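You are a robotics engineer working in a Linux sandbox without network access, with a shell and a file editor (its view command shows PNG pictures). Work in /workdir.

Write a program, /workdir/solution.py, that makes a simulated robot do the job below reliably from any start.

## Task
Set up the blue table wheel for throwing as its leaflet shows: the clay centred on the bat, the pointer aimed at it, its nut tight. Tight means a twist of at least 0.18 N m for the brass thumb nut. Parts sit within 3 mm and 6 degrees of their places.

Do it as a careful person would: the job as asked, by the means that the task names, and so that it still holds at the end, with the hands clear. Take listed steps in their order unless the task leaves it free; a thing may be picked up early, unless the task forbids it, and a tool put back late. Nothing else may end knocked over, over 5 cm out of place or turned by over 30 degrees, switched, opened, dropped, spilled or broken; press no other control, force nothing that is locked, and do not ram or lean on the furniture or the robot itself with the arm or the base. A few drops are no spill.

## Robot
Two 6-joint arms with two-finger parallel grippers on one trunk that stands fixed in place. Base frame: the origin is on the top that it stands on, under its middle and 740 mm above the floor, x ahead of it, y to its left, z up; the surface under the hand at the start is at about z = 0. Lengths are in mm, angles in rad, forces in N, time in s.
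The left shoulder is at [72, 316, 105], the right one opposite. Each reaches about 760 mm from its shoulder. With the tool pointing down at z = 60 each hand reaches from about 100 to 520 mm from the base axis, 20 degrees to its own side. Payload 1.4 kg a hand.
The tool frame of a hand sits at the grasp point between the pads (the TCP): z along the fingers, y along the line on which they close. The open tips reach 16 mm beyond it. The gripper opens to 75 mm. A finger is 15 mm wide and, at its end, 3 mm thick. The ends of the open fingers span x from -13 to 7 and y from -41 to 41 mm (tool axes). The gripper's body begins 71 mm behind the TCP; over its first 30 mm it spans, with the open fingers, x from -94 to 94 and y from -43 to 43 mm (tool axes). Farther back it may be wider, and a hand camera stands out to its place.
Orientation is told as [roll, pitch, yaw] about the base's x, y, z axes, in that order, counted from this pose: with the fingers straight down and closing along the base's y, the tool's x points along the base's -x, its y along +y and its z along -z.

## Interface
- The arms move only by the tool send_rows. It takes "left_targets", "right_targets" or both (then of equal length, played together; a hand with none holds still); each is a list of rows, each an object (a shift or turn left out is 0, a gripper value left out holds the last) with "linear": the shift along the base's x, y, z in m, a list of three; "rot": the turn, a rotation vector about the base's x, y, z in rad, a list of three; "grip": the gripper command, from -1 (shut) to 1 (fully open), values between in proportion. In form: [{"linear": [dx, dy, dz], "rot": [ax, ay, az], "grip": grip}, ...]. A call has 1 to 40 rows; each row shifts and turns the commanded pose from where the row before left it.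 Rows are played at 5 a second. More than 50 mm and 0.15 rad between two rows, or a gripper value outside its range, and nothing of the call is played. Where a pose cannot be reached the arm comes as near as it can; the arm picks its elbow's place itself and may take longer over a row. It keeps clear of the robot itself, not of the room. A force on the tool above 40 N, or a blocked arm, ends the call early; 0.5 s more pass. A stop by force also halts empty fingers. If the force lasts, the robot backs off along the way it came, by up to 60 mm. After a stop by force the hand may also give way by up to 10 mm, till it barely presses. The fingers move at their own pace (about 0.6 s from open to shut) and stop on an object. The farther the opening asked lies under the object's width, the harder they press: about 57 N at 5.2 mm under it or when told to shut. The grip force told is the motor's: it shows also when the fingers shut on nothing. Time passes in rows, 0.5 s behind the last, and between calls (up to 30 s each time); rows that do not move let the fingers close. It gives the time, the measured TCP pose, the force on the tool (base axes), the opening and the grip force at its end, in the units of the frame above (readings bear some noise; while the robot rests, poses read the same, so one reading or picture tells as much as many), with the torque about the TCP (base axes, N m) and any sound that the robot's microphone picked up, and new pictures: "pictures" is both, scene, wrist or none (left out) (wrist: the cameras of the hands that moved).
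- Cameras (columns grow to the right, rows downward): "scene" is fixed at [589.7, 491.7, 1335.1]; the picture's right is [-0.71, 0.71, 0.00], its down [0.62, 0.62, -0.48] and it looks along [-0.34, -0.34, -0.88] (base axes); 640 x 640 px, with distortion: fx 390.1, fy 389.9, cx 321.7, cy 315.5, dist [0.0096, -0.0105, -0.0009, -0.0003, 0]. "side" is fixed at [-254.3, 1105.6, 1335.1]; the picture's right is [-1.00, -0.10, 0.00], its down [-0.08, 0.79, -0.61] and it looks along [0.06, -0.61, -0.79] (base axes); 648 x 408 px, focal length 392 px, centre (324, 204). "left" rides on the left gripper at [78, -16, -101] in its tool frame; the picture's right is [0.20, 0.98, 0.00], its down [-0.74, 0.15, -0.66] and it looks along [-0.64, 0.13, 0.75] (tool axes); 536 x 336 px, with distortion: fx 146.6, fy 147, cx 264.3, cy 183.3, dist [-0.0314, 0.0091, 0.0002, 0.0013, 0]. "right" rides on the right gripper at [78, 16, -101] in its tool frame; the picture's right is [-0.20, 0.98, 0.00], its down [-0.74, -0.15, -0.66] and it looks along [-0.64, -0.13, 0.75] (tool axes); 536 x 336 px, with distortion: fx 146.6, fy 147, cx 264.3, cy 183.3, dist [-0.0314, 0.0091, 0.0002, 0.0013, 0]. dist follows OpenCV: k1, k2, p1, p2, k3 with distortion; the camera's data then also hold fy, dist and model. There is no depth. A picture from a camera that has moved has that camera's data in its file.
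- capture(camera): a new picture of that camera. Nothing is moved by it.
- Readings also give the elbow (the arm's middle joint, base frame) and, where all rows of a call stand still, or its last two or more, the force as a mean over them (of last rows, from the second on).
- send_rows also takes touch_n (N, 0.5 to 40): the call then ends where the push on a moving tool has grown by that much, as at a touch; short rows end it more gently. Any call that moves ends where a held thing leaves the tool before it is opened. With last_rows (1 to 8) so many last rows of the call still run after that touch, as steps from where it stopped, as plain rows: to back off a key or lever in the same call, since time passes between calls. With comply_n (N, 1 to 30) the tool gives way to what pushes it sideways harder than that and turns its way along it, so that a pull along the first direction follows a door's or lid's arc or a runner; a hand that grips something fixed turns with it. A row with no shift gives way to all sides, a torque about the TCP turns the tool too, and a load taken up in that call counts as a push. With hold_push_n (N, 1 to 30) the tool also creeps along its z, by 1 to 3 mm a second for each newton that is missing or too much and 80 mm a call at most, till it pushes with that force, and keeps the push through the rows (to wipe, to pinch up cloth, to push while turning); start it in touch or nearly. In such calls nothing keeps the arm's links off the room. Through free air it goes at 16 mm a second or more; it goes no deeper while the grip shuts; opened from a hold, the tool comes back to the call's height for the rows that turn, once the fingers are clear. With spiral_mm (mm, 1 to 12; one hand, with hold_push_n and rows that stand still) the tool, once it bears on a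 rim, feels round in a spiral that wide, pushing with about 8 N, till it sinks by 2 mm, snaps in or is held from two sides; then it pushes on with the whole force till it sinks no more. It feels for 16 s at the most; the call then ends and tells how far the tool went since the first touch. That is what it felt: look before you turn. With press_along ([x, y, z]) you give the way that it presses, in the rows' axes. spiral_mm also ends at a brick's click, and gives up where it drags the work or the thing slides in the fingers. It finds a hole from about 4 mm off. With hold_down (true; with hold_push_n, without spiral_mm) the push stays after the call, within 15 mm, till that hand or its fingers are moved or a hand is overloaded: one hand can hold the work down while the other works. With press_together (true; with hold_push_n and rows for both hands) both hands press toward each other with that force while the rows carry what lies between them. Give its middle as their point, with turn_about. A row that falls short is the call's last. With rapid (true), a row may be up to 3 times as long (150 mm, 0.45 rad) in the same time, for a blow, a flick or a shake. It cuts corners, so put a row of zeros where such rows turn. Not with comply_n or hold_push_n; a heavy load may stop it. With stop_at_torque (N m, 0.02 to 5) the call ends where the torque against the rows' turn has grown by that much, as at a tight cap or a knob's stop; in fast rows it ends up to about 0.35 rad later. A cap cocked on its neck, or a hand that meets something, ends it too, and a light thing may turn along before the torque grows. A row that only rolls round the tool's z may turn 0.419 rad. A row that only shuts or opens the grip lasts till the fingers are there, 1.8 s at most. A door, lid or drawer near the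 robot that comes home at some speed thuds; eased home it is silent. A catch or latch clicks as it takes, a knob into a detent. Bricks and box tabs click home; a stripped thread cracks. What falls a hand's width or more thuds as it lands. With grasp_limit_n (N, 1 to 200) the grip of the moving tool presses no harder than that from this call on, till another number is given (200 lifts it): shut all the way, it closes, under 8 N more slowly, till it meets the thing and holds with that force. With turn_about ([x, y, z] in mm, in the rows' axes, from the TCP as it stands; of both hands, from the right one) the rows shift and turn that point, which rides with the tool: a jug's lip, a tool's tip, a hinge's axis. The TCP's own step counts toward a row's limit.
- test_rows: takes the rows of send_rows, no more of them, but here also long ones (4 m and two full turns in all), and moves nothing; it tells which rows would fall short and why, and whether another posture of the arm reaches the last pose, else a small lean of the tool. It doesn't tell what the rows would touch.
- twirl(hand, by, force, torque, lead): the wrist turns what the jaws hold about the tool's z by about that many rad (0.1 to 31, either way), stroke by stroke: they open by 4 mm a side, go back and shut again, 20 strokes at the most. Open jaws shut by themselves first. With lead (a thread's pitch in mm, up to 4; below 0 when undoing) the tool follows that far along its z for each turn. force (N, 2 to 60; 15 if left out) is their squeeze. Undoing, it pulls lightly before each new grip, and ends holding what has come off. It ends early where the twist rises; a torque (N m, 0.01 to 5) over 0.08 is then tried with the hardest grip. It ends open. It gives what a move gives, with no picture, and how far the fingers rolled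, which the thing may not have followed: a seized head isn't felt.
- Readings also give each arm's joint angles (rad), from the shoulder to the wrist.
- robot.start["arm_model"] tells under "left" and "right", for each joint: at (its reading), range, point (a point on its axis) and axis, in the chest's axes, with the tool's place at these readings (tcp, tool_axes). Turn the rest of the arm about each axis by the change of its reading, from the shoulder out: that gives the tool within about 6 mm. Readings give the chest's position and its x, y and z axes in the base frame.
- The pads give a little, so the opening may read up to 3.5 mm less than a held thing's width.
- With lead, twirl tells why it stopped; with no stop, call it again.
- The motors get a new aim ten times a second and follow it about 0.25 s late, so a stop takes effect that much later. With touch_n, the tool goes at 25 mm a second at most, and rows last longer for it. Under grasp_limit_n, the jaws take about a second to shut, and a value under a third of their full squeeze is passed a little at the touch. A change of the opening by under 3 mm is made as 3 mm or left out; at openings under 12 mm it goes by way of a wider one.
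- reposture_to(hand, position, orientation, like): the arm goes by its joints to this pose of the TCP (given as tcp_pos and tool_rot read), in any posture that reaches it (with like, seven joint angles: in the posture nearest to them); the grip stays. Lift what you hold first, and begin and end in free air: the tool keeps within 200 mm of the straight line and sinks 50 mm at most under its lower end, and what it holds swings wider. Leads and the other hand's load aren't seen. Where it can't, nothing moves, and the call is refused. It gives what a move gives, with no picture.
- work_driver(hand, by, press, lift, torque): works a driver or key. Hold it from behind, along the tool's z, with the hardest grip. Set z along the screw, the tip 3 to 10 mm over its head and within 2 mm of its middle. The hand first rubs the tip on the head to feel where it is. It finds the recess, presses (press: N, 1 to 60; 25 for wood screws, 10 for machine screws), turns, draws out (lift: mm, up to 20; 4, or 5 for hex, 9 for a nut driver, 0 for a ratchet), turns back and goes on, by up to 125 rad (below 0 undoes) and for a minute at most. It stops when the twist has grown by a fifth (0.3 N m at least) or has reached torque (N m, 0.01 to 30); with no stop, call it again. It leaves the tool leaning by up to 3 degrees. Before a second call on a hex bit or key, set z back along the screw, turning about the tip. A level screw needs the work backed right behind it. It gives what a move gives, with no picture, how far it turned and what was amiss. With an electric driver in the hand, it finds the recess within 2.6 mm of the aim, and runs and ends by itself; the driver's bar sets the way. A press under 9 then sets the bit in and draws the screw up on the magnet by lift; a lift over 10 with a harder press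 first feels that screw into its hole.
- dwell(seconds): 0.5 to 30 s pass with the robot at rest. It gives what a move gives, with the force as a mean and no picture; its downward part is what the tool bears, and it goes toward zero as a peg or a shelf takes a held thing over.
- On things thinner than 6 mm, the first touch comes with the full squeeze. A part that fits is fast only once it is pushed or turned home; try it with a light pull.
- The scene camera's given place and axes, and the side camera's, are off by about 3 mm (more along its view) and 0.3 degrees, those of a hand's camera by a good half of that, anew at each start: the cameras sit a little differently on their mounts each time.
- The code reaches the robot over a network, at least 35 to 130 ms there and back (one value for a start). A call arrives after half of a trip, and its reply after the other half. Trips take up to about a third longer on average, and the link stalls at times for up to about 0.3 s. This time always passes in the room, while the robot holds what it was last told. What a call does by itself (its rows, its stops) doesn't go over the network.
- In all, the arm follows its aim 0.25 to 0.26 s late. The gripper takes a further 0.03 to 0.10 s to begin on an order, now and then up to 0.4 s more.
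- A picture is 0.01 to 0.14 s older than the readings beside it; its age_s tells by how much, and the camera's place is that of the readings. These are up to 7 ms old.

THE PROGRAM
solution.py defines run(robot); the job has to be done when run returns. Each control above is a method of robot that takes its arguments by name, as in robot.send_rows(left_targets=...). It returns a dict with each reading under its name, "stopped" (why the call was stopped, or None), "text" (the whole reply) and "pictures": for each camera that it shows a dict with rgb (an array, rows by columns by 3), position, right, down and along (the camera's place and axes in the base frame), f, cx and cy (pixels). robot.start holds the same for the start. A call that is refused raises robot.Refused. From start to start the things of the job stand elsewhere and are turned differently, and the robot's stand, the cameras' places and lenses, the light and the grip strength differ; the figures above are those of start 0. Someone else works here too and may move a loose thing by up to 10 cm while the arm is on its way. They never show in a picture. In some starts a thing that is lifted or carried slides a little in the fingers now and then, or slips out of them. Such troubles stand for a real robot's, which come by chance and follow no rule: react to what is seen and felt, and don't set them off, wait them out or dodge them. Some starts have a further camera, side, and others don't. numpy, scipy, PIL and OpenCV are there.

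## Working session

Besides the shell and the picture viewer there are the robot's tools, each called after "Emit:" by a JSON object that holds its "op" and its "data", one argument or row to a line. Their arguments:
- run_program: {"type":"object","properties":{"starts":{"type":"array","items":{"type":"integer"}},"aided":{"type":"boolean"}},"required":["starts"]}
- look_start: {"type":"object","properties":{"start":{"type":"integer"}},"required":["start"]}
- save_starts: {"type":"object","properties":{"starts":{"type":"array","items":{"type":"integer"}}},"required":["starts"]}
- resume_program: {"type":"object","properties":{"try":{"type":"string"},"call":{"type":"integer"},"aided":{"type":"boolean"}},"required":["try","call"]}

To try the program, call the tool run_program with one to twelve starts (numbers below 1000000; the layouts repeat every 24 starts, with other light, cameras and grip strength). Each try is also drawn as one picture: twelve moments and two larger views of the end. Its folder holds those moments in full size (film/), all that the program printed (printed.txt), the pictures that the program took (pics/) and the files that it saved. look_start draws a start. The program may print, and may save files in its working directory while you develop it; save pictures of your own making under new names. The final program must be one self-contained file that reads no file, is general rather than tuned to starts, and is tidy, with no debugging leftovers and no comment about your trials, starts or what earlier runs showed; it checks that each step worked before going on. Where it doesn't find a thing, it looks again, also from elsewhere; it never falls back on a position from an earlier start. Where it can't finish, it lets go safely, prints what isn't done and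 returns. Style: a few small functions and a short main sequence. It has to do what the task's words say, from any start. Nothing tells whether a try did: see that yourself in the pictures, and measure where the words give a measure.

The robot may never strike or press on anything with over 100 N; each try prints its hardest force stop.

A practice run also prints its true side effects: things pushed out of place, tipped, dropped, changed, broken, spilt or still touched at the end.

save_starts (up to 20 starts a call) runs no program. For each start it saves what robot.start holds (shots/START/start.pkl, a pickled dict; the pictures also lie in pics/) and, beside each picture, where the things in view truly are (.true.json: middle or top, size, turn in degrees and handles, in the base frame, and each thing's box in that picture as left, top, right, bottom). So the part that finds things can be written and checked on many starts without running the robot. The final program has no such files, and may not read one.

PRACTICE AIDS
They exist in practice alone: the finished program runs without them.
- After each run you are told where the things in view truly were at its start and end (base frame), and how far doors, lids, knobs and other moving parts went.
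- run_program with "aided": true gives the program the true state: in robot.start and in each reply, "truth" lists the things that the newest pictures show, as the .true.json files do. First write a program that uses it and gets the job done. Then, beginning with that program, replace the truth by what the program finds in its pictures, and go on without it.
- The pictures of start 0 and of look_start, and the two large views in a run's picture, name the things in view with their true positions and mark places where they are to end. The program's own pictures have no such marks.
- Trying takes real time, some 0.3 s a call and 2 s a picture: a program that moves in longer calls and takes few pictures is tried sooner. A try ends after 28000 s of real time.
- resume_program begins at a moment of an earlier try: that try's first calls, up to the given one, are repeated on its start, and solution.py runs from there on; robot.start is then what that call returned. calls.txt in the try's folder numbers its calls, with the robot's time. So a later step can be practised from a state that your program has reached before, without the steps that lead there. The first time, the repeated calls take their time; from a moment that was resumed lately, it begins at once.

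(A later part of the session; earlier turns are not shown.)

```bash
cd /workdir; cat src/80_handling.py
```

```text
# ------------------------------------------------------------------- handling

HOME = 2.3  # a part that is this near the bottom of its seat is in
SEATED = np.array([0.7, 0.7, 0.3, 0.02, 0.02, 0.03])
# How far short of its seat and aside a part lands, try by try. As it presses, the soft wrist slides it ahead.
LANDINGS = [(0, 0), (0, 0), (2.7, 0), (2.7, -1), (0, 0), (3.5, 1.2), (3.5, -2), (0, 0), (2, 0), (2.7, 2.2)]
# Where the hands look from: the side, the arm's heading in degrees and how far it leans out.
OVERVIEWS = [[('left', 30, 0), ('left', 0, 0.5), ('left', -5, 0), ('left', -50, 0), ('right', 45, 0), ('right', 10, 0.1)],
             [('right', -10, 0), ('right', 25, 0.5), ('right', -25, 0), ('left', -28, 0), ('left', 30, 0.5), ('left', 50, 0)]]


def grasped(hold, part):
    """The pads have centred the part and lined it up with themselves."""
    arm = hold.arm
    part.attach(arm)
    part.T = part.T @ hold.grasp.askew @ inv(hold.grasp.tool)
    part.loosen([0.3, 2, 0.3, 0.1, 0.01, 0.05], arm.pose)
    part.settle(arm.pose @ inv(hold.grasp.tool), [9, 0.3, 9, 0.015, 1, 0.015], arm.pose, arm)
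    arm.hold, arm.payload = hold, (place(part.local, part.shape.middle), KINDS[part.name].mass)


def may_slide(hold, part, sink=1.5, turn=0.005):
    """A held part may sink in the fingers and droop round the line between them."""
    pads = place(part.pose, hold.grasp.point)
    lever = norm((place(part.pose, part.shape.middle) - pads)[:2])
    part.loosen([0.1, 0.1, sink, 0.002, 0.002, 0.002], pose(pads))
    part.loosen([0, 0, 0, 0, turn + lever / 1500, 0], pose(pads - hold.arm.pose[:3, 3]) @ hold.arm.pose)


def park(arm):
    T = arm.lookout(-25 * arm.chain.sign)[6]
    if norm(offset(arm.pose, T)[:3]) > 30:
        arm.travel(T)


def overview(cell, places):
    """Pictures of the whole top from above."""
    views = []
    for side, azimuth, out in places:
        arm = cell.arms[side == 'right']
        if arm.other.q[0] > 0.3 or arm.other.q[1] > 0.3:
            park(arm.other)
        with contextlib.suppress(Failed):
            arm.travel(arm.lookout(azimuth, out)[6], 75)
        views.append(arm.snapshot())
    return views


def survey(cell):
    """Looks over the whole top, and once more from other places if a part is still missing."""
    for places in OVERVIEWS:
        cell.seek(overview(cell, places))
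        if not cell.missing:
            return
    raise Failed('not found: ' + ', '.join(part.name for part in cell.missing))


def visit(cell, arms, points, distances, worth, obstacles=()):
    """Takes a hand to where its camera sees these points well; gives the arm, or None if there is no such place."""
    solids, ways = cell.solids() + list(obstacles), []
    for arm, distance, heading, tilt in itertools.product(arms, distances, turns(24), (5, 25, 40, 55, 70, 85)):
        T = tool(points.mean(0), heading, tilt * DEG) @ pose((-40, 0, -distance))
        ease, eye = arm.ease(T, 75, solids), (T @ arm.camera.local)[:3, 3]
        if ease > 0.2:
            seen = unhidden(eye, points, [thing for thing in cell.things if not thing.held]).mean()
            ways.append((min(ease, 0.7) + 2 * seen - distance / 300 + worth(eye), arm, T))
    for _, arm, T in sorted(ways, key=lambda way: -way[0])[:12:3]:
        with contextlib.suppress(Failed):
            if not arm.other.held:
                park(arm.other)
            arm.travel(T, 75)
            log('   watch', arm.side, round(_, 2), show(T))
            return arm


def ring(point, radius):
    return point + rod(radius, 0, 0, sides=8)


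def loose_round(cell, point):
    return [thing for thing in cell.things if thing.name not in ('', 'wheel') and not thing.parent
            and norm(place(thing.pose, thing.shape.middle) - point) < 100 + thing.shape.radius]


def look_round(cell, point, radius, distance, views, count):
    """Adds pictures of a place, each taken from another side."""
    points = ring(point, radius)
    points[:, 2] = cell.ground(points).clip(0, 130) + 8
    for _ in range(count):
        sights = [unit(view.camera.pose[:3, 3] - points.mean(0)) for view in views]
        arm = visit(cell, cell.arms, points, [distance], lambda eye: min(
            [3 * norm(unit(eye - points.mean(0)) - sight) for sight in sights] + [2]) + unit(eye - points.mean(0))[2])
        if arm:
            views.append(arm.snapshot(*loose_round(cell, point)))
            views[-1].blank_known()


def weigh(part, views, T, sigma, parent):
    """Puts the part at T and corrects it by the pictures; gives how much of its edges is found, and how much is in sight."""
    part.put(T, 1e-3 * np.ones(6), parent)
    part.loosen(sigma, pose(place(part.pose, part.shape.middle)))
    for view in views[::-1]:
        view.observe(part, not parent)
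    matches = [view.match(part, False) for view in views]
    return sum(match.support for match in matches), sum(match.support / (match.fit + 0.01) + 1 for match in matches)


def suspects(cell, part, views, point, reach, seats):
    """Where the part may be: how much likelier that is than a leaning pose, then the pose, its sigma and its parent."""
    for base, seat in seats:
        if norm((place(base.pose @ seat, part.shape.middle) - point)[:2]) < 2.5 * reach:
            yield 0.15, (seat, SEATED, base)
    for T, lie in cell.hunt(part, lies_of(part.name), views, point, reach)[:5]:
        yield 0.06, (cell.levelled(part, T, lie), [3, 3, 0.4, 0.004, 0.004, 0.1], None)
        yield 0.0, (T, [3, 3, 3, 0.06, 0.06, 0.1], None)


def best_pose(cell, part, views, point, reach, seats):
    """Puts the part at the pose about a point that the pictures bear out best; gives the share of its edges that fits."""
    belief, best = cell.belief, (0, 0, None)
    mean, cov = belief.mean, belief.cov
    for bonus, where in list(suspects(cell, part, views, point, reach, seats)):
        belief.mean, belief.cov = mean.copy(), cov.copy()
        found, shown = weigh(part, views, *where)
        log('      try', bonus, show(part.pose), round(found), round(found / shown, 2), cell.bears(part, part.pose, 5))
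        if found > 0.7 * shown or cell.bears(part, part.pose, 5):
            best = max(best, (found + (bonus - SEEN) * shown, found / shown, where), key=lambda b: b[0])
    belief.mean, belief.cov = mean, cov
    if best[2]:
        weigh(part, views, *best[2])
    return best[1]


def likely_places(cell, part, last):
    """Where the thing was last, then where its colour shows, then farther off; each with how widely to search."""
    yield from [(last, 50), (last, 110)]
    for places in OVERVIEWS * (part.name in LOOKS):
        yield from [(place(T, part.shape.middle) * [1, 1, 0], 25) for T, _ in guesses(overview(cell, places), part.name)]
    yield from [(last + 180 * way, 90) for way in (Y, -Y, -X, X)]


def find_again(cell, part, seats=()):
    """Looks for a thing that is not where it was, and makes sure of it from near."""
    away = [thing for thing in cell.things if part in (thing, thing.parent)]
    cell.things[:] = [thing for thing in cell.things if thing not in away]
    last = place(part.pose, part.shape.middle) * [1, 1, 0]
    for thing in loose_round(cell, last):
        thing.loosen([3, 3, 0, 0, 0, 0.04], thing.pose)
    for point, reach in likely_places(cell, part, last):
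        views, before = [], (cell.belief.mean.copy(), cell.belief.cov.copy())
        look_round(cell, point, reach, 100 + 1.5 * reach, views, 3)
        if views and best_pose(cell, part, views, point, reach, seats) > SEEN:
            point = place(part.pose, part.shape.middle) * [1, 1, 0]
            look_round(cell, point, part.shape.radius / 2, 50 + part.shape.radius, views, 2)
            if best_pose(cell, part, views, point, 8, seats) > FOUND:
                cell.things += away
                part.faint = norm(point - last) < 8
                return
        cell.belief.mean, cell.belief.cov = before
    raise Failed(f'the {part.name} is lost')


def release(hold, part):
    hold.arm.payload = NO_LOAD
    hold.arm.grip(hold.opening)
    hold.arm.move(backed_off(hold.arm.pose, part.name), pace=10)


def close_in(hold, part, share):
    """Takes the open fingers down to the part, but for a share of the way."""
    arm = hold.arm
    for _ in range(2):
        T = part.pose @ hold.grasp.askew
        goal = between(T, backed_off(T, part.name), share)
        arm.reach(goal, 1.5 if share else 0.7, pace=6, touch_n=10)
        if norm(offset(arm.pose, goal)[:3]) < 4:
            return
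    arm.balked.append(T)
    release(hold, part)
    raise Lost(part, 'cannot be reached so')


def take(hold, part):
    """Picks the part up and draws it clear of where it lay."""
    arm, kind = hold.arm, KINDS[part.name]
    rack = [part.parent] if part.parent in arm.cell.named('rack') else []
    park(arm.other)
    arm.travel(backed_off(part.pose @ hold.grasp.askew, part.name), hold.opening)
    part.loosen(TURNED * (not rack), pose(part.pose[:3, 3]))
    for share in (1, 0.55, 0):
        fits = arm.look(*rack, part)
        if share and max(fits[body] + 0.2 * body.faint for body in (*rack, part)) < THERE:
            raise Lost((*rack, part)[0], 'is not where it was')
        close_in(hold, part, share)
    arm.look(part)
    arm.grip(0, grasp_limit_n=kind.force)
    if abs(arm.opening - hold.grasp.width) > 6 or arm.opening < 2:
        release(hold, part)
        raise Lost(part, 'was missed by the fingers')
    grasped(hold, part)
    arm.move(lifted(arm.pose, kind.sink + 6), pace=6)
    arm.move(lifted(arm.pose, 15))
    may_slide(hold, part)
    arm.look(part)


class Placing:
    """A held part on its way to a seat on a base; without a base the seat is on the top."""

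    def __init__(self, hold, part, base, seat):
        self.hold, self.arm, self.part, self.base, self.seat = hold, hold.arm, part, base, seat
        self.rim, self.watcher, self.lead = KINDS[part.name].sink if base else 0, None, np.zeros(3)

    def over(self, height):
        return lifted(self.base.pose @ self.seat if self.base else self.seat, height)

    @property
    def miss(self):
        return offset(self.over(0), self.part.pose)

    def tool(self, height):
        return pose(self.lead) @ self.over(height) @ inv(self.part.local)

    def look(self):
        both = self.part, *[self.base] * bool(self.base)
        fit = self.arm.look(*both)[self.part]
        if self.watcher:
            self.watcher.look(*both[::-1])
        return fit

    def bumped(self, turn):
        """Looks after a touch, which may rock a loose base and turn a round part in the fingers."""
        if self.base and self.base.parent:
            self.base.loosen([0.2, 0.2, 0, 0.02, 0.02, 0.01], self.base.pose)
        if self.part.held and KINDS[self.part.name].symmetry > 4:
            may_slide(self.hold, self.part, 0.2, turn)
        return self.look()

    def arrive(self):
        self.arm.travel(self.tool(self.rim + 16))
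        may_slide(self.hold, self.part)
        if self.base and self.part.name in ('ball', 'post', 'pointer', 'nut'):
            self.watch()

    def watch(self):
        """One camera tells distance poorly, so the free hand comes to look from the side."""
        point, chain, cell = self.over(self.rim + 3)[:3, 3], self.arm.chain, self.arm.cell
        taken = [self.arm.bulk(chain.frames(chain.joints(self.tool(height))[0])) for height in (0, self.rim + 16)]
        sight = unit((point - self.arm.camera.pose[:3, 3]) * [1, 1, 0])
        self.watcher = visit(cell, [self.arm.other], ring(point, 8), (100, 140, 190),
                             lambda eye: -abs(unit((point - eye) * [1, 1, 0]) @ sight), taken)
        if self.watcher:
            self.watcher.look(*cell.named('wheel'))

    def hover(self):
        for height in (10, 4):
            self.look()
            if self.arm.posture(self.tool(self.rim))[1] < -0.03:
                raise Failed(f'the {self.part.name} has turned too far in the fingers')
            self.arm.reach(self.tool(self.rim + height), 0.2 + height / 8, pace=5, touch_n=15)
        self.bumped(0)

    def touch_down(self, depth=4, force=5):
        self.arm.move(self.tool(-depth), pace=2, touch_n=force)
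        self.bumped(0.02)
        log('   left', self.miss[:3])

    def feel(self):
        self.arm.send([self.arm.reading] * 3, hold_push_n=8, spiral_mm=3, press_along=[0, 0, -1])
        self.bumped(0.06)
        log('   left after spiral', self.miss[:3])

    def is_under(self, height, within=5):
        return self.miss[2] < height and norm(self.miss[:2]) < within

    def lower(self):
        """Goes down from touch to touch and feels round where the part bears on a ledge; tells whether it got in."""
        ledge = self.rim
        for force in (5, 7, 9, 11):
            self.touch_down(force=force + 2 * self.lead.any())
            if not self.is_under(max(ledge - 1.5, HOME)) and self.is_under(np.inf, 2) and not self.lead.any():
                self.feel()
            self.lead = np.zeros(3)
            if self.is_under(HOME) or not self.is_under(ledge - 1.5):
                break
            ledge = self.miss[2]
            self.arm.move(self.tool(ledge + 1))
        return self.is_under(max(HOME, 0.4 * self.rim))

    def insert(self):
        ahead = unit((self.arm.pose[:3, 3] - self.arm.frames[3][:3, 3]) * [1, 1, 0])
        for attempt, (short, aside) in enumerate(LANDINGS[2:] if self.part.name == 'post' else LANDINGS[:-2]):
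            if attempt and not self.watcher:
                self.watch()
            self.lead = aside * np.cross(Z, ahead) - short * ahead
            self.hover()
            if self.lower():
                return
            self.arm.move(lifted(self.arm.pose, self.rim + 12 - self.miss[2]), pace=4)
            if attempt % 2:
                self.part.loosen(*self.part.slack)
                self.part.loosen(TURNED, self.part.pose)
            self.bumped(0.01)
        raise Failed(f'the {self.part.name} does not go into its place')

    def stand(self):
        for _ in range(3):
            self.hover()
            self.touch_down(0.5, 3)
            if not self.base or norm(self.miss[:2]) < 0.9:
                break
            self.lead = self.lead - self.miss[:3] * [0.7, 0.7, 0]

    def let_go(self):
        part, fall = self.part, max(self.miss[2] - HOME, 0)
        log('   SEAT', self.miss * [1, 1, 1, 57, 57, 57])
        part.attach(self.base)
        release(self.hold, part)
        part.put(self.seat, SEATED + ([0, 0, fall / 2, 0, 0, 0] if self.rim else [0.8, 0.8, 0.2, 0, 0, 0]), self.base)
        fit = self.bumped(0)
        log('   FREE', self.miss * [1, 1, 1, 57, 57, 57])
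        if fit < SEEN:
            raise Lost(part, 'is not where it was put')


def carry(planner, hold, base, seats):
    """Brings the held part to over that one of the seats at which the arm is most at ease."""
    ways = [Placing(hold, planner.part, base, T) for seat in seats for T in like(seat, planner.part.name)]
    placing = max(ways, key=lambda way: planner.ease(hold, way.tool(drop_at(way.seat)), way.rim))
    placing.arrive()
    return placing


def set_down(planner, hold, spots):
    placing = carry(planner, hold, None, spots)
    placing.stand()
    placing.let_go()


def fetch(cell, part, base, seat):
    """Brings a part to just over its seat, if need be by way of a free spot."""
    for _ in range(5):
        planner = Planner(cell, part)
        merit, hold, spot = planner.plan(part.pose, like(base.pose @ seat, part.name))
        if hold is None:
            break
        log('PLAN', part.name, hold.arm.side, round(merit, 2), spot is not None, show(hold.grasp.tool))
        take(hold, part)
        if spot is None:
            return carry(planner, hold, base, [seat])
        set_down(planner, hold, [spot])
    raise Failed(f'neither hand can take the {part.name} to its place')


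def put_away(arm):
    """Puts down what the hand holds, at a free spot if it can."""
    for part in arm.held:
        planner, hold = Planner(arm.cell, part), arm.hold._replace(grasp=arm.hold.grasp._replace(tool=inv(part.local)))
        spots = [spot for spot in planner.spots(*planner.kind.waits) if planner.bring([hold], spot)]
        with contextlib.suppress(Failed):
            set_down(planner, hold, spots or list(planner.spots(hold.grasp.lie)) or [part.pose])
    for part in arm.held:
        local = part.local
        part.attach(None)
        arm.move(lifted(arm.pose, -part.pose[2, 3]), pace=4, touch_n=5)
        part.put(arm.pose @ local, SURPRISE)
        release(arm.hold, part)


def sits(part, base, seat, within):
    """Whether the part is on its seat; one that fell into it rides on the base from then on."""
    seat = min(like(seat, part.name), key=lambda T: apart(base.pose @ T, part.pose))
    miss = offset(base.pose @ seat, part.pose)
    proud = place(part.pose, part.shape.points)[:, 2].max() - place(base.pose @ seat, part.shape.points)[:, 2].max()
    if norm(miss[:2]) > within or miss[2] > 3 or proud > 5 or norm(miss[3:]) > 0.2:
        log('NOTE off its seat' if norm(miss[:3]) < 30 else '   away', miss * [1, 1, 1, 57, 57, 57], round(proud, 1))
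        return False
    if part.parent is not base:
        part.put(seat, SEATED, base)
    return True


def install(cell, part, base, seat):
    """Puts a part on its seat and sees that it sits there."""
    seats = [(base, seat)] + [(part.parent, part.T)] * bool(part.parent)
    for attempt in range(8):
        try:
            placing = fetch(cell, part, base, seat)
            if placing.rim:
                placing.insert()
            else:
                placing.stand()
            placing.let_go()
        except Lost as lost:
            log('NOTE', lost)
            if part.held:
                hold = part.parent.hold
                part.attach(None)
                release(hold, part)
            find_again(cell, lost.thing, seats * (lost.thing is part))
        except Failed as trouble:
            log('NOTE', trouble)
            for arm in cell.arms:
                put_away(arm)
            find_again(cell, *((part.parent,) if part.parent in cell.named('rack') else (part, seats)))
        if sits(part, base, seat, 5 if KINDS[part.name].sink else 1.3 + attempt / 7):
            return
    raise Failed(f'the {part.name} does not stay in its place')
```

```bash
cd /workdir; cat lg4.sh; ./lg4.sh 037_start90 | cut -c1-170 | grep -v "   try" | head -120
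```

```text
#!/bin/bash
sed -E 's/ +/ /g; s/\[ /[/g; s/ \]/]/g' runs/$1*/log.txt | awk -v a="${2:-STEP}" -v b="${3:-ZZZZ}" '$0~a{f=1} $0~b{f=0} f' | awk '/HUNT|FOUND/{p=1; printf "\n%s",$0; next} /ERR/{if(p)printf " |%s",$0; p=0; next} {p=0} /STEP|NOTE|FAIL|PLAN|passed its limit/{printf "\n%s",substr($0,1,100)}' ; echo

STEP first pan half
PLAN pan left 0.84 False [37.5 113.2 34.9 28.3 168.7 -18.2]
STEP second pan half
PLAN pan left 0.7 False [-62.5 101.6 35.3 -42. 142.3 -3.]
STEP head
PLAN head right 0.79 False [0. 5. 26.3 100.8 100.8 -41.8]
NOTE the head slipped out of the fingers
 HUNT head 3 [389. 102. 0.] 50 -> 0.9 [394.2 95.1 91.4 20.9 0.8 -10.6] 11s | ERR head [-0.5 -0.2 0.9 20.8 21.]
 HUNT head 5 [394. 92. 0.] 8 -> 0.91 [394.8 95. 91. 21.1 0.7 -10.5] 11s | ERR head [-0.1 -0.1 0.4 21. 21.]
 FOUND head [394.8 95. 91. 21.1 0.7 -10.5] | ERR head [-0.1 -0.1 0.4 21. 21.]
PLAN head right 0.79 False [-0. -5. 26.3 -100.8 100.8 41.8]
133 t316.9 r n1 {'touch_n': 15} at [381.5 117.8 137.5] want [-0.4 0.9 1.4] lag [-0.8 -6.5 -3.8] F [-
NOTE the head has turned too far in the fingers
 HUNT head 3 [281. -105. 0.] 50 -> 0.95 [282.2 -104. -0. -0. -0. -0.4] 8s | ERR head [-0. -1.6 0. 0. 0.]
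 HUNT head 5 [282. -104. 0.] 8 -> 0.95 [281.9 -104.1 0.1 -0. -0. -0.3] 13s | ERR head [-0.2 -1.5 0. 0. 0.]
 FOUND head [281.9 -104.1 0.1 -0. -0. -0.3] | ERR head [-0.2 -1.5 0. 0. 0.]
PLAN head left 1.0 False [0. 3.2 27.5 116.4 116.4 -20.5]
STEP first pin
PLAN pin right 0.67 False [-7.2 0. 17.7 0. 130. 0.]
STEP second pin
PLAN pin right 0.83 False [-3.6 0. 19.4 0. 150. 0.]
STEP bat
PLAN bat right 0.83 False [-69.5 -5.2 18.7 -107.3 107.3 33.8]
STEP clay
PLAN ball left 0.71 False [4.4 4.4 26.7 136.9 56.7 -63.9]
NOTE the ball cannot be reached so
 HUNT ball 3 [152. -206. 0.] 50 -> 0.81 [152.2 -205.2 -0.2 -0. -0. 6.8] 8s | ERR ball [-0.7 -1.7 0.2 0. 0.]
 HUNT ball 5 [152. -205. 0.] 8 -> 0.78 [153. -204.7 0. 0. 0. -95.7] 8s | ERR ball [-0.1 -0.9 0.4 0. 0.]
 FOUND ball [153. -204.7 0. 0. 0. -95.7] | ERR ball [-0.1 -0.9 0.4 0. 0.]
PLAN ball left 0.71 False [-6.1 1.6 26.7 17. 129.1 -7.9]
NOTE the ball cannot be reached so
 HUNT ball 3 [153. -205. 0.] 50 -> 0.79 [152.6 -205.3 -0.2 -0. 0. -62.3] 13s | ERR ball [-0.4 -1.5 0.1 0.1 0.]
 HUNT ball 5 [153. -205. 0.] 8 -> 0.8 [152.9 -204.7 -0.1 0. -0. -157.1] 13s | ERR ball [-0.3 -1. 0.3 0. 0.]
 FOUND ball [152.9 -204.7 -0.1 0. -0. -157.1] | ERR ball [-0.3 -1. 0.3 0. 0.]
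PLAN ball right 0.63 False [4.8 -2.8 27.8 -154.8 41.5 56.3]
NOTE the ball cannot be reached so
 HUNT ball 3 [153. -205. 0.] 50 -> 0.78 [152.8 -205.4 -0.2 -0. -0. -153.2] 10s | ERR ball [-0.3 -1.7 0.1 0.1 0.]
 HUNT ball 5 [153. -205. 0.] 8 -> 0.75 [153.1 -205. 0.1 -0. 0. -63.5] 17s | ERR ball [-0.1 -1.2 0.5 0. 0.]
 FOUND ball [153.1 -205. 0.1 -0. 0. -63.5] | ERR ball [-0.1 -1.2 0.5 0. 0.]
PLAN ball right 0.61 True [-2.1 -0.6 28. -22.2 168.6 1.9]
PLAN ball left 0.96 False [-3.2 0. 28.5 0. 160. 0.]
STEP post
PLAN post right 0.84 False [-5. 0. 71.3 0. 135. 0.]
STEP pointer
PLAN pointer left 0.14 True [27.9 0. 18.8 0. 165. 0.]
PLAN pointer left 0.68 False [5.8 -0. 19.3 -169.1 0. 61.6]
STEP nut
PLAN nut right 0.79 False [-6.9 0. 19.7 0. 130. 0.]
STEP tightening the nut
STEP aiming the pointer
```

```bash
cd /workdir; ./lg4.sh 037_start104 | cut -c1-170 | grep -v "   try" | head -80; cat devhook.py | head -120
```

```text
STEP first pan half
PLAN pan left 0.84 False [37.5 113.2 34.9 28.3 168.7 -18.2]
NOTE the pan is not where it was
 HUNT pan 3 [391. 347. 0.] 50 -> 0.8 [335.4 302.3 0.2 -0.1 0. 1.6] 9s | ERR pan [-0.2 1.1 0.6 0.2 0.]
 HUNT pan 5 [334. 364. 0.] 8 -> 0.81 [336.7 302.8 0.1 -0.1 0. 1.5] 12s | ERR pan [-0.1 1.2 0.4 0.1 0.]
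 FOUND pan [336.7 302.8 0.1 -0.1 0. 1.5] | ERR pan [-0.1 1.2 0.4 0.1 0.]
PLAN pan left 0.84 False [37.5 113.2 34.9 28.3 168.7 -18.2]
STEP second pan half
PLAN pan left 0.7 False [-62.5 101.6 35.3 -42. 142.3 -3.]
STEP head
PLAN head left 0.96 False [0. 3.6 27.5 113.4 113.4 -25.1]
STEP first pin
PLAN pin right 0.67 False [-6.2 -3.6 17.7 -33.9 126.4 15.8]
STEP second pin
PLAN pin right 0.83 False [-3.6 0. 19.4 0. 150. 0.]
STEP bat
PLAN bat right 0.83 False [-69.5 -5.2 18.7 -107.3 107.3 33.8]
STEP clay
PLAN ball right 0.79 False [-0. -5.6 27.8 -104.1 104.1 37.9]
STEP post
PLAN post right 0.84 False [-5. 0. 71.3 0. 135. 0.]
STEP pointer
PLAN pointer left 0.36 True [-2.4 0. 19.8 0. 165. 0.]
PLAN pointer left 0.83 False [5.8 -0. 19.3 -169.1 0. 61.6]
NOTE the left arm was held up on its way (out of reach)
 HUNT pointer 3 [379. 350. 0.] 50 -> 0.79 [379.2 305.3 -0.8 -0.2 -0.2 89.1] 38s | ERR pointer [0.5 1.4 -1.2 0.3 0.]
 HUNT pointer 5 [380. 350. 0.] 8 -> 0.81 [378.5 305.4 -0.4 -0.1 -0.3 89.] 25s | ERR pointer [-0. 1.6 -0.7 0.3 0.]
 FOUND pointer [378.5 305.4 -0.4 -0.1 -0.3 89.] | ERR pointer [-0. 1.6 -0.7 0.3 0.]
PLAN pointer left 0.68 False [5.8 -0. 19.3 -169.1 0. 61.6]
NOTE the pointer has turned too far in the fingers
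 HUNT pointer 3 [380. 349. 0.] 50 -> 0.85 [419.1 326.4 -0.8 -0.2 -0.2 150.8] 25s | ERR pointer [0.8 2. -1.4 0.2 0.]
 HUNT pointer 5 [380. 348. 0.] 8 -> 0.81 [418.9 326.5 -0.4 -0.1 -0.4 150.9] 25s | ERR pointer [0.5 2. -0.9 0.3 0.]
 FOUND pointer [418.9 326.5 -0.4 -0.1 -0.4 150.9] | ERR pointer [0.5 2. -0.9 0.3 0.]
PLAN pointer left 0.83 False [5.8 -0. 19.3 -169.1 0. 61.6]
STEP nut
PLAN nut right 0.79 False [-6.7 1.8 19.7 17. 129.1 -7.9]
STEP tightening the nut
STEP aiming the pointer
exec(open('/workdir/devlib.py').read())
LOGF=open('log.txt','w',buffering=1); REC=[]; os.makedirs('ov',exist_ok=True)
def log(*a): print(*a,file=LOGF)
START=int(os.getcwd().split('start')[-1].split('_')[0]) if 'start' in os.getcwd() else -1
_call=Arm.call
def call(self,control,**o):
    before=self.reading; r=_call(self,control,**o); k=len(REC)
    pics={s:{**p,'rgb':cv2.imencode('.png',p['rgb'])[1]} for s,p in (r.get('pictures') or {}).items() if s in('left','right')}
    REC.append((control,o,{**r,'pictures':pics})); h=self.side
    if 'pictures' not in o:
        rows=o.get(h+'_targets',[]); want=sum((np.array(x['linear'])*1000 for x in rows),np.zeros(3))
        extra=[x for x in r['text'].split('\n') if x and not x.startswith(('left_','right_','time:','chest','head pan','stops so far')) and 'allow a turn' not in x]
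        log(f"{k} t{r['time']} {h[0]} n{len(rows)}",{a:b for a,b in o.items() if 'targets' not in a} or '','at',self.pose[:3,3].round(1),'want',want.round(1),'lag',(self.reading[:3,3]-before[:3,3]-want).round(1),'F',self.force,'M',r[h+'_wrist_torque'],'w',self.opening,r[h+'_finger_force'],r['stopped'] or '',extra or '')
    return r
Arm.call=call
_look=Arm.look; _match=View.match; SNAP={}; MAH={}
def match(self,body,thorough):
    m=_match(self,body,thorough); A=body.motion_against(self.camera); C=A@body.belief.cov@A.T
    g=m.pull+m.information@m.move; MAH[body]=np.sqrt(max(0,g@np.linalg.pinv(m.information+m.information@C@m.information,1e-12)@g)); return m
View.match=match
def look(self,*wanted,view=None):
    view=view or self.view(); k=len(REC)-1; SNAP[k]=snapshot(self,wanted); before=self.pose; was={b:b.local for b in self.cell.things}; fit=_look(self,*wanted,view=view)
    def mv(b):
        d=offset(was[b],b.local); return f'({d[:3].round(1)}{norm(d[3:])/DEG:.1f})' if norm(d[:3])>.8 or norm(d[3:])>.02 else ''
    log(f'   look{k} {self.side[0]}',(offset(before,self.pose)*[1,1,1,57.3,57.3,57.3]).round(1),' '.join(f"{b.name[:4].upper() if b in wanted else b.name[:4]}{'*' if b.parent is self else ''}:{f:.2f}{f'!{MAH[b]:.0f}' if MAH[b]>4.5 and f>SEEN else ''}{mv(b)}" for b,f in fit.items() if f>0 or b in wanted))
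    truth_log(self,wanted)
    cv2.imwrite(f'ov/{k:03d}.jpg',overlay(view,[b for b in fit if fit[b]>0],2,fit),[1,88]); return fit
Arm.look=look
def truth_log(arm,wanted):
    tr=REC[-1][2].get('truth'); W=arm.cell.named('wheel')
    if not tr or not W or not wanted: return
    e=[f'{b.name} {truth_error(b,W[0],tr,START)}' for b in wanted if b.name!='wheel']
    log('      ERR',*e)
def dump(): pickle.dump((REC,SNAP),open('rec.pkl','wb'))
_init=Cell.__init__
def init(self,robot):
    _init(self,robot); REC.append(('start',{},{**robot.start,'pictures':{s:{**p,'rgb':cv2.imencode('.png',p['rgb'])[1]} for s,p in robot.start['pictures'].items() if s in('left','right')}}))
Cell.__init__=init
go=run
def run(robot):
    try: go(robot)
    except Failed as e: log('FAILED',e); print('FAILED',e)
    finally: dump()
def resumed(robot,run,k):
    cell,arm,view,wanted=restore(run,k); cell.robot=robot; cell.missing=[]; del REC[1:]
    for a in cell.arms: a.read(robot.start)
    _look(arm,*wanted,view=view); return cell,arm
_find=find_again; _best=best_pose
def best_pose(cell,part,views,point,reach,seats):
    t=time.time(); f=_best(cell,part,views,point,reach,seats); log('   HUNT',part.name,len(views),point.round(),reach,'->',round(f,2),show(part.pose),f'{time.time()-t:.0f}s'); truth_log(cell.arms[0],[part])
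    for v in views[-3:]: cv2.imwrite(f'ov/h{len(REC):03d}_{views.index(v)}.jpg',overlay(v,[part],2),[1,88])
    return f
def find_again(cell,part,seats=()):
    _find(cell,part,seats); log('   FOUND',part.name,show(part.pose)); truth_log(cell.arms[0],[part])
def rehold(arm):
    part=arm.held[0]; g=min(KINDS[part.name].grasps,key=lambda g:apart(g.tool,inv(part.local)))
    arm.hold=Hold(1,arm,g,g.width+2*KINDS[part.name].gap); return arm.hold,part
```

```bash
cd /workdir; cat lg2.sh; sed -E 's/ +/ /g; s/\[ /[/g; s/ \]/]/g' runs/037_start90/log.txt | awk '/STEP head/{f=1} /STEP first pin/{f=0} f' | grep -v "try" | cut -c1-260 | sed -n 1,85p
```

```text
#!/bin/bash
# lg2.sh RUN from-pattern [to-pattern] [width]: full log without the bystanders' fits
sed -E 's/ +/ /g; s/\[ /[/g; s/ \]/]/g' runs/$1*/log.txt | awk -v a="$2" -v b="${3:-ZZZZ}" '$0~a{f=1} $0~b{f=0} f' | grep -v -E "cand|route" | sed -E 's/ (whee|pan|bat|rack|nut|poin|ball|head|pin):[0-9.!]+(\([^)]*\))?//g; s/the force on the tool changed by as much as was asked.*/TOUCH/; s/stopped in row/@/' | cut -c1-${4:-190}
STEP head
PLAN head right 0.79 False [0. 5. 26.3 100.8 100.8 -41.8]
 route 1.0 253.0
71 t143.8 l n32 at [330.2 424.2 241.5] want [-151.4 249. 109.9] lag [0.8 -1.8 -0.7] F [0.7 0.3 0.8] M [-0.04, 0.01, -0.02] w 27.4 0.1 
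 route 1.0 237.0
72 t152.3 r n39 at [312.8 -108.3 57.6] want [-21.3 308.5 -183.9] lag [-0.4 -1.9 -0.7] F [0.5 -0.5 0.3] M [0.04, 0.0, -0.03] w 68.0 0.1 
 look73 r [-0.4 -0.4 -0.4 -0.2 0.1 -0.] HEAD:0.95 whee:0.78 pan:0.78 pan:0.94 bat:0.90 rest:0.29
 ERR head [-0.6 -2.2 0.1 0.1 0.]
74 t154.1 r n1 {'touch_n': 10} at [312.6 -106.8 58.4] want [0.6 2.4 1.] lag [-0.3 -0.5 0.] F [0.9 0. 0.9] M [-0.02, 0.01, -0.02] w 68.0 0.0 
 look75 r [0.2 -2.1 -0.1 0. 0. -0.3] HEAD:0.96([-0.5 -1.2 0.]0.1) whee:0.83([0.1 -1.3 -0.]0.1) pan:0.74 pan:0.96 bat:0.89([-0.4 -1.5 -0.]0.1) rest:0.40([-0. 1.6 0.2]0.4)
 ERR head [-0.7 -2.2 0.1 0.1 0.]
76 t156.3 r n3 {'touch_n': 10} at [312.5 -107.5 45.2] want [-0.6 1.4 -14.3] lag [0.1 -0.1 1.2] F [0.3 0.6 1.1] M [-0.02, 0.0, -0.01] w 68.0 0.0 
 look77 r [-0.8 0.1 0.3 0. 0. -0.] HEAD:0.96 whee:0.85 pan:0.83 pan:0.89 bat:0.90 rest:0.44
 ERR head [-0.7 -2.2 0.2 0.1 0.]
78 t158.7 r n4 {'touch_n': 10} at [312.8 -106.8 25.2] want [0.3 -0. -19.] lag [0.7 0.6 -1.1] F [0.5 0.9 1.3] M [-0.03, 0.02, -0.03] w 68.0 0.0 
79 t159.5 r n1 {'touch_n': 10} at [312.3 -106. 25.5] want [-0.5 -0.5 0.8] lag [0. 1.3 -0.5] F [0.3 -0.3 -0.6] M [0.02, -0.01, 0.04] w 68.0 0.1 
80 t160.3 r n1 {'touch_n': 10} at [312.3 -106. 25.5] want [-0.1 -0.9 0.5] lag [0.1 0.9 -0.5] F [-0.6 -0.7 -0.8] M [0.02, -0.02, 0.0] w 68.0 0.0 
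81 t161.1 r n1 {'touch_n': 10} at [312.5 -106.8 26.6] want [-0.1 -0.9 0.5] lag [0.3 0.1 0.5] F [1.3 0.7 0.] M [0.01, 0.01, 0.05] w 68.0 0.0 
82 t161.9 r n1 {'touch_n': 10} at [311.3 -107.9 26.] want [-0.2 -0.3 -0.1] lag [-1. -0.8 -0.4] F [2.5 -0.3 -0.7] M [0.02, 0.0, 0.0] w 68.0 0.3 
 look83 r [-0.3 0.4 -0.4 -0. 0. 0.1] HEAD:0.96 whee:0.85 pan:0.83 pan:0.95 bat:0.86 rest:0.43
 ERR head [-0.8 -2.1 0.3 0.1 0.]
84 t164.4 r n1 {'grasp_limit_n': 200} at [310.8 -107.4 25.9] want [0. 0. 0.] lag [-0.1 0.2 0.4] F [-1.4 -1.9 4.7] M [-0.22, -0.06, -0.03] w 51.8 57.4 
85 t166.0 r n5 at [307.2 -112.2 44.7] want [0.5 0.8 25.] lag [-3.9 -4.9 -5.1] F [-0.4 -0.5 -3.8] M [-0.06, -0.01, -0.02] w 51.7 57.4 
86 t166.7 r n1 at [306.5 -112.6 60.2] want [0.1 0. 15.1] lag [-0.7 -0.4 0.4] F [0.2 0.1 -6.9] M [-0.01, -0.01, 0.02] w 51.6 55.3 
 look87 r [0.1 0.3 0.4 0.1 -0.1 0.1] HEAD*:0.94([-0.7 0.3 0.6]1.7) whee:0.88 pan:0.79 pan:0.96 bat:0.88 rest:0.24
 ERR head [-1.2 -2.3 0.7 0.8 1.]
 route 1.0 201.0
88 t171.5 r n18 at [388.8 96.7 202.7] want [76.7 232.4 92.1] lag [7.8 -28.3 48.2] F [-0.7 -0.3 0.8] M [0.0, -0.01, -0.02] w 0.0 42.5 stopped in row 13 (right hand): the held thing left the tool; the commanded pose is now the measured one ['stopped in row 13 (r
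NOTE the head slipped out of the fingers
89 t172.7 r n1 at [388.3 97.3 203.9] want [0. 0. 0.] lag [-0.3 0.2 0.1] F [-0.2 -0.2 0.1] M [0.01, 0.0, 0.02] w 67.8 0.0 
90 t174.1 r n4 at [388.3 95.9 227.6] want [0.5 -0.1 31.4] lag [-0.4 -1.4 -8.] F [-2.2 -0.2 0.1] M [0.02, 0.01, -0.03] w 67.8 0.1 ['right hand out of reach, approached as far as the arm can: row 4 (row 4: joint 4 at its end (1 is at the shoulder); short by 8.0 
 route 1.0 244.0
91 t182.8 r n40 at [329.6 -424.3 241.3] want [-57.4 -507.4 16.5] lag [0.4 1.2 -0.9] F [1.7 -1. 1.7] M [-0.01, 0.0, 0.0] w 67.8 0.1 
92 t183.6 r n1 at [329.6 -424.3 241.3] want [-0.1 -0. -0.] lag [0.1 0. 0.] F [0.3 -0.7 1.4] M [0.02, -0.01, 0.02] w 67.8 0.1 
 route 1.0 267.0
93 t189.2 l n23 at [356. 121.8 252.1] want [19.6 -326.6 14.9] lag [-0.2 0.6 -0.3] F [-0.9 1.1 -1.7] M [-0.05, 0.02, 0.01] w 75.0 0.1 
 watch left 4.95 [356.2 121.2 252.4 40.3 150.3 -8.9]
 look94 l [0.8 -0.5 1. -0.2 -0.2 0.] whee:0.47 pan:0.80 pan:0.67 bat:0.82 rest:0.57 poin:0.82
 route 1.0 267.0
95 t195.7 l n23 at [329.4 425.5 241.9] want [-22. 328.3 -13.9] lag [0.3 -0. -0.5] F [0. 0.6 0.1] M [-0.02, 0.0, -0.01] w 75.0 0.0 
 route 1.0 236.0
96 t203.1 r n33 at [330.9 43.4 237.3] want [1.8 454.4 -8.3] lag [-0. -1.1 0.7] F [0.2 -0.5 1.3] M [-0.04, 0.0, 0.04] w 74.8 0.0 
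 watch right 4.54 [331. 44.5 236.6 -54.3 131. 19.7]
 look97 r [1.6 0. -0.1 -0.1 0.3 -0.] whee:0.62 pan:0.85!5 pan:0.57 bat:0.88!5 rest:0.77
 route 1.0 237.0
98 t211.5 r n33 at [329.1 -423.8 242.1] want [-3.2 -456.1 8.5] lag [-0. 1.6 -0.3] F [0.9 -0.8 1.3] M [0.03, 0.02, -0.02] w 74.8 0.1 
 route 1.0 253.0
99 t219.7 l n38 at [356.9 219.5 210.6] want [24.5 -213.7 -30.9] lag [-0.7 0.8 0.7] F [-0.3 -0.2 -0.9] M [0.04, 0.02, 0.01] w 75.0 0.0 
 watch left 4.31 [357.7 218.6 210. 79.5 103.6 -41.4]
 look100 l [0.4 1.2 -0.4 -0.2 0.2 0.3] whee:0.77 pan:0.90 pan:0.83 poin:0.75
 HUNT head 3 [389. 102. 0.] 50 -> 0.9 [394.2 95.1 91.4 20.9 0.8 -10.6] 11s
 ERR head [-0.5 -0.2 0.9 20.8 21.]
 route 1.0 253.0
101 t237.1 l n38 at [329.7 423.8 241.6] want [-24. 213.4 30.7] lag [0.5 -1.8 -0.4] F [-1.1 -0.6 -0.9] M [-0.03, 0.01, -0.01] w 75.0 0.1 
 route 1.0 237.0
102 t245.7 r n40 at [393.9 39.2 203.6] want [61.6 454.1 -39.2] lag [-0.2 -2.1 -0.1] F [-1.2 -0.7 -1.2] M [-0.02, -0.03, 0.01] w 74.8 0.0 
103 t246.6 r n1 at [394.4 41.1 205.] want [-0. 0.1 -0.] lag [0.5 1.7 1.3] F [0.3 0.3 -0.1] M [-0.04, 0.01, -0.03] w 74.8 0.1 
 watch right 4.73 [394. 41.5 203.8 -104.1 104.1 37.9]
 look104 r [1.2 0.2 -1.4 -0.1 0.2 -0.] whee:0.61 pan:0.77 pan:0.64
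 route 1.0 237.0
105 t256.4 r n40 at [329. -425.2 241.] want [-61.3 -454.7 38.5] lag [-0.2 0.3 -1.3] F [-0.3 0.7 -0.7] M [0.02, -0.04, 0.03] w 74.8 0.0 
106 t257.2 r n1 at [329. -425.2 241.] want [-0.1 -0. 0.] lag [0.1 0. -0.] F [-0.5 -0.1 -1.] M [0.02, 0.01, 0.01] w 74.8 0.1 
 route 1.0 253.0
107 t264.8 l n35 at [389.4 109.3 214.6] want [55.8 -337.8 -26.1] lag [-0.3 1.4 1.9] F [0.6 -0.3 0.5] M [-0.01, 0.02, 0.03] w 75.0 0.0 
 watch left 4.29 [389.7 107.9 212.6 96.7 126. -21.4]
 look108 l [0.4 0.7 0.4 -0.1 -0. 0.2] whee:0.39 pan:0.66 pan:0.74 bat:0.82 poin:0.69
 HUNT head 5 [394. 92. 0.] 8 -> 0.91 [394.8 95. 91. 21.1 0.7 -10.5] 11s
 ERR head [-0.1 -0.1 0.4 21. 21.]
 FOUND head [394.8 95. 91. 21.1 0.7 -10.5]
 ERR head [-0.1 -0.1 0.4 21. 21.]
 away [13.07 -34.53 -3.28 20.96 0.79 -10.35] 21.2
PLAN head right 0.79 False [-0. -5. 26.3 -100.8 100.8 41.8]
 route 1.0 253.0
109 t282.8 l n35 at [330.1 424.9 241.5] want [-56.1 338.8 24.7] lag [1. -0.7 -0.7] F [-1.2 -0.6 -0.6] M [-0.01, -0.03, 0.0] w 75.0 0.0 
 route 1.0 236.0
110 t291.4 r n39 at [394.1 79.6 146.6] want [62.6 496.6 -98.4] lag [0.7 -1.3 0.7] F [-0.2 -0.1 -1.] M [0.02, -0.03, 0.05] w 67.8 0.0 
 look111 r [0.9 -0.5 -0.1 0. 0.2 -0.4] HEAD:0.79 whee:0.87 pan:0.78 pan:0.81
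 ERR head [-0.1 -0.1 0.4 21.1 21.]
112 t293.3 r n1 {'touch_n': 10} at [394.6 81.6 147.6] want [-1.5 1.8 -0.6] lag [1.2 0.6 1.8] F [1.5 0.1 0.2] M [-0.06, 0.03, 0.0] w 67.8 0.0 
113 t294.1 r n1 {'touch_n': 10} at [393.5 80.5 144.7] want [-0.8 -0.4 -1.3] lag [-0.4 -0.7 -1.5] F [1.3 0.9 0.4] M [-0.01, 0.03, 0.01] w 67.8 0.0 
 look114 r [-0.2 0.1 -0.3 -0. 0. -0.] HEAD:0.78 whee:0.84 pan:0.76 pan:0.85
 ERR head [-0.1 -0.1 0.4 21.1 21.]
115 t296.4 r n3 {'touch_n': 10} at [393.3 80. 134.2] want [1.1 0.4 -12.] lag [-0.2 -1. 2.8] F [-0.4 0. 0.8] M [-0.03, -0.01, 0.03] w 67.8 0.1 
116 t297.2 r n1 {'touch_n': 10} at [393.1 80.3 131.9] want [0.1 0.7 -2.] lag [-0.3 -0.4 -0.3] F [-0.1 -0.2 -0.1] M [-0.03, 0.01, -0.03] w 67.8 0.1 
 look117 r [-0.7 0.4 0.3 -0. -0. 0.] HEAD:0.70 whee:0.80 pan:0.81 pan:0.84
```

```bash
cd /workdir; ./lg2.sh 037_start90 "^117| look117" "STEP first pin" 230 | grep -v "try" | sed -n 1,50p
```

```text
 look117 r [-0.7 0.4 0.3 -0. -0. 0.] HEAD:0.70
 ERR head [-0.1 -0. 0.5 21. 21.]
118 t299.7 r n4 {'touch_n': 10} at [392.3 81.4 113.3] want [1. 0.4 -18.5] lag [-1.1 0.3 -0.7] F [-0.2 0.6 1.3] M [-0.02, 0.02, -0.01] w 67.8 0.1 
119 t300.5 r n1 {'touch_n': 10} at [394.8 82.2 114.4] want [0.7 -0.3 0.4] lag [1.7 1.1 0.7] F [0.5 0.3 0.] M [-0.04, -0.01, -0.03] w 67.8 0.1 
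120 t301.3 r n1 {'touch_n': 10} at [393.7 81.9 112.7] want [-0.8 -0.7 -0.3] lag [-0.3 0.4 -1.4] F [0. 0.4 0.6] M [0.0, -0.01, -0.01] w 67.8 0.1 
121 t302.1 r n1 {'touch_n': 10} at [394.5 80.8 112.6] want [-0.2 -0.5 0.7] lag [1. -0.6 -0.7] F [-0.5 0. -0.6] M [0.05, -0.03, -0.02] w 67.8 0.0 
122 t302.9 r n1 {'touch_n': 10} at [394.1 80.9 113.1] want [-0.5 0.1 0.6] lag [0.1 -0. -0.2] F [0.7 0.6 -0.5] M [0.02, -0.04, 0.01] w 67.8 0.0 
 look123 r [-0.9 1.1 -0.7 -0. -0.1 0.2] HEAD:0.89
 ERR head [-0.1 0. 0.4 21.1 21.]
124 t305.3 r n1 {'grasp_limit_n': 200} at [392.5 82.5 113.] want [0. 0. 0.] lag [-0.8 0.5 0.7] F [-0.5 -0.5 -0.3] M [-0.19, -0.02, 0.03] w 52.0 57.8 
125 t306.9 r n5 at [387.4 77.2 123.6] want [0.2 0.5 25.8] lag [-5.5 -5.4 -13.1] F [-0.5 -0.5 -5.] M [-0.04, 0.03, 0.02] w 51.6 55.2 
126 t307.7 r n1 at [387.7 77.4 137.5] want [-0. -0.1 15.] lag [0.3 0.2 -1.1] F [-0.7 -0.3 -5.1] M [0.0, 0.0, 0.04] w 51.6 55.5 
 look127 r [-0.3 0.1 0.3 0. -0. 0.] HEAD*:0.83([-0.6 0.2 1.1]1.8)
 ERR head [-0.2 -1.7 0.3 20.5 20.]
128 t311.4 r n10 at [384.3 124.4 161.6] want [-7.1 44.8 17.6] lag [1.7 -0.1 7.4] F [-1.8 -1.6 -5.] M [-0.01, 0.02, 0.03] w 51.6 55.6 
 look129 r [0.7 -0.6 -0.3 -0. 0.1 -0.2] HEAD*:0.84 WHEE:0.84
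 ERR head [-0.1 -0.7 0.6 0.9 1.]
130 t313.8 r n3 {'touch_n': 15} at [381.1 124.8 146.5] want [-2.8 1. -13.1] lag [-1. -0.1 -1.5] F [2.2 1.6 -3.] M [0.0, 0.03, 0.04] w 51.6 55.1 
 look131 r [0.2 -0. -0.2 0. -0.1 -0.1] HEAD*:0.87 WHEE:0.84
 ERR head [0.1 -1. 0.3 0.4 0.]
132 t315.7 r n1 {'touch_n': 15} at [382.7 123.3 139.9] want [0.9 0. -4.1] lag [0.6 -1.3 -2.] F [2.6 2.2 -2.9] M [-0.03, 0.04, -0.01] w 51.5 55.2 
133 t316.9 r n1 {'touch_n': 15} at [381.5 117.8 137.5] want [-0.4 0.9 1.4] lag [-0.8 -6.5 -3.8] F [-2.7 -4.2 -1.9] M [-0.05, -0.02, 0.04] w 45.3 56.8 @ 1 (right hand): the force on the tool passed its limit at 40 N (the readings a
 look134 r [0.3 0.1 0.4 0.1 -0.2 0.3] HEAD*:0.79!12([-1.9 0.6 7.2]14.5) WHEE:0.78
 ERR head [-1.3 -1.7 0.6 12.7 13.]
135 t319.0 r n9 {'touch_n': np.int64(5)} at [382.7 117.2 137.6] want [-1. 6.6 -15.6] lag [1.9 -7.1 15.3] F [2.2 1.3 1.7] M [-0.11, 0.03, 0.1] w 45.0 58.1 @ 2 (right hand): TOUCH
 look136 r [-0.5 0.4 0.4 0.1 0. 0.] HEAD*:0.84!6 WHEE:0.71
 ERR head [0.3 -1.7 0.4 12.3 13.]
 left [-0.16 -1.59 13.36]
137 t321.3 r n2 at [378.6 121.5 144.2] want [-1.2 6.3 2.4] lag [-2.6 -3.7 4.4] F [-0.7 -1.5 9.7] M [-0.12, 0.04, 0.01] w 45.0 57.1 
138 t323.2 r n12 {'touch_n': np.int64(7)} at [378.9 122.4 145.9] want [2.6 4.1 -21.9] lag [-2.2 -3.2 23.5] F [-2. -0.8 3.2] M [-0.06, 0.05, -0.04] w 45.0 57.6 @ 6 (right hand): TOUCH
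 look139 r [5.3 -1.1 -1.1 0.3 0. -0.2] HEAD*:0.87 WHEE:0.77!7
 ERR head [-0.9 -2.1 1.4 3.1 3.]
 left [2.96 -2.59 19.07]
140 t325.3 r n3 at [384.4 120.5 144.5] want [0.1 -0.2 10.5] lag [0.4 -0.4 -11.2] F [-1.1 -1.3 0.8] M [0.01, 0.04, 0.02] w 45.0 57.4 ["right hand out of reach, approached as far as the arm can: row 2 (row 2: the arm can't take that
 look141 r [0.1 0.5 -0. 0.3 -0.1 0.5] HEAD*:0.88 WHEE:0.84!9
 ERR head [-0.7 -2.5 0.9 3.1 3.]
142 t332.8 l n23 at [266.3 160.9 201.4] want [-84.5 -288.4 -31.3] lag [-1.8 0.6 0.4] F [1.4 -0.8 1.7] M [0.04, -0.01, -0.02] w 75.0 0.0 
 watch left 2.14 [268.1 160.1 200.8 14.4 109.3 -10.1]
 look143 l [-2.8 0.2 -2.7 -0.1 0.4 -0.1] WHEE:0.80 rest:0.57
 ERR
 look144 r [1.3 -0.2 -0.1 0. -0.2 -0.1] HEAD*:0.74!5 WHEE:0.54!6
 ERR head [4. -4.3 -0.2 2.4 3.]
 look145 l [-0.3 0.1 0.1 -0. -0. -0.] WHEE:0.88 HEAD:0.80 rest:0.59
 ERR head [4.1 -4.1 -0.3 2.4 3.]
NOTE the head has turned too far in the fingers
146 t340.9 r n17 at [273.6 -113.1 50.2] want [-103.7 -225.7 -93.] lag [-2.7 -4. 2.3] F [0. 0. -3.9] M [-0.04, 0.08, -0.03] w 44.9 56.4 
 look147 r [-0.7 -0.4 -0.1 -0.3 -0.1 0.2] HEAD*:0.92!5([-0.4 -0. 0.3]1.3) rest:0.42
 ERR head [-0.4 -2.9 0.3 1.2 1.]
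148 t343.1 r n3 {'touch_n': 15} at [277.6 -109.5 42.2] want [7. 4.7 -7.7] lag [-2.4 -0.5 -0.1] F [-1.1 -1.3 -4.6] M [-0.06, 0.04, -0.01] w 44.9 56.2 
149 t343.9 r n1 {'touch_n': 15} at [279.7 -109.4 42.4] want [1.6 0.3 0.1] lag [0.5 -0.1 0.] F [0.8 1.2 -3.] M [-0.05, 0.06, -0.04] w 44.9 56.4 
```

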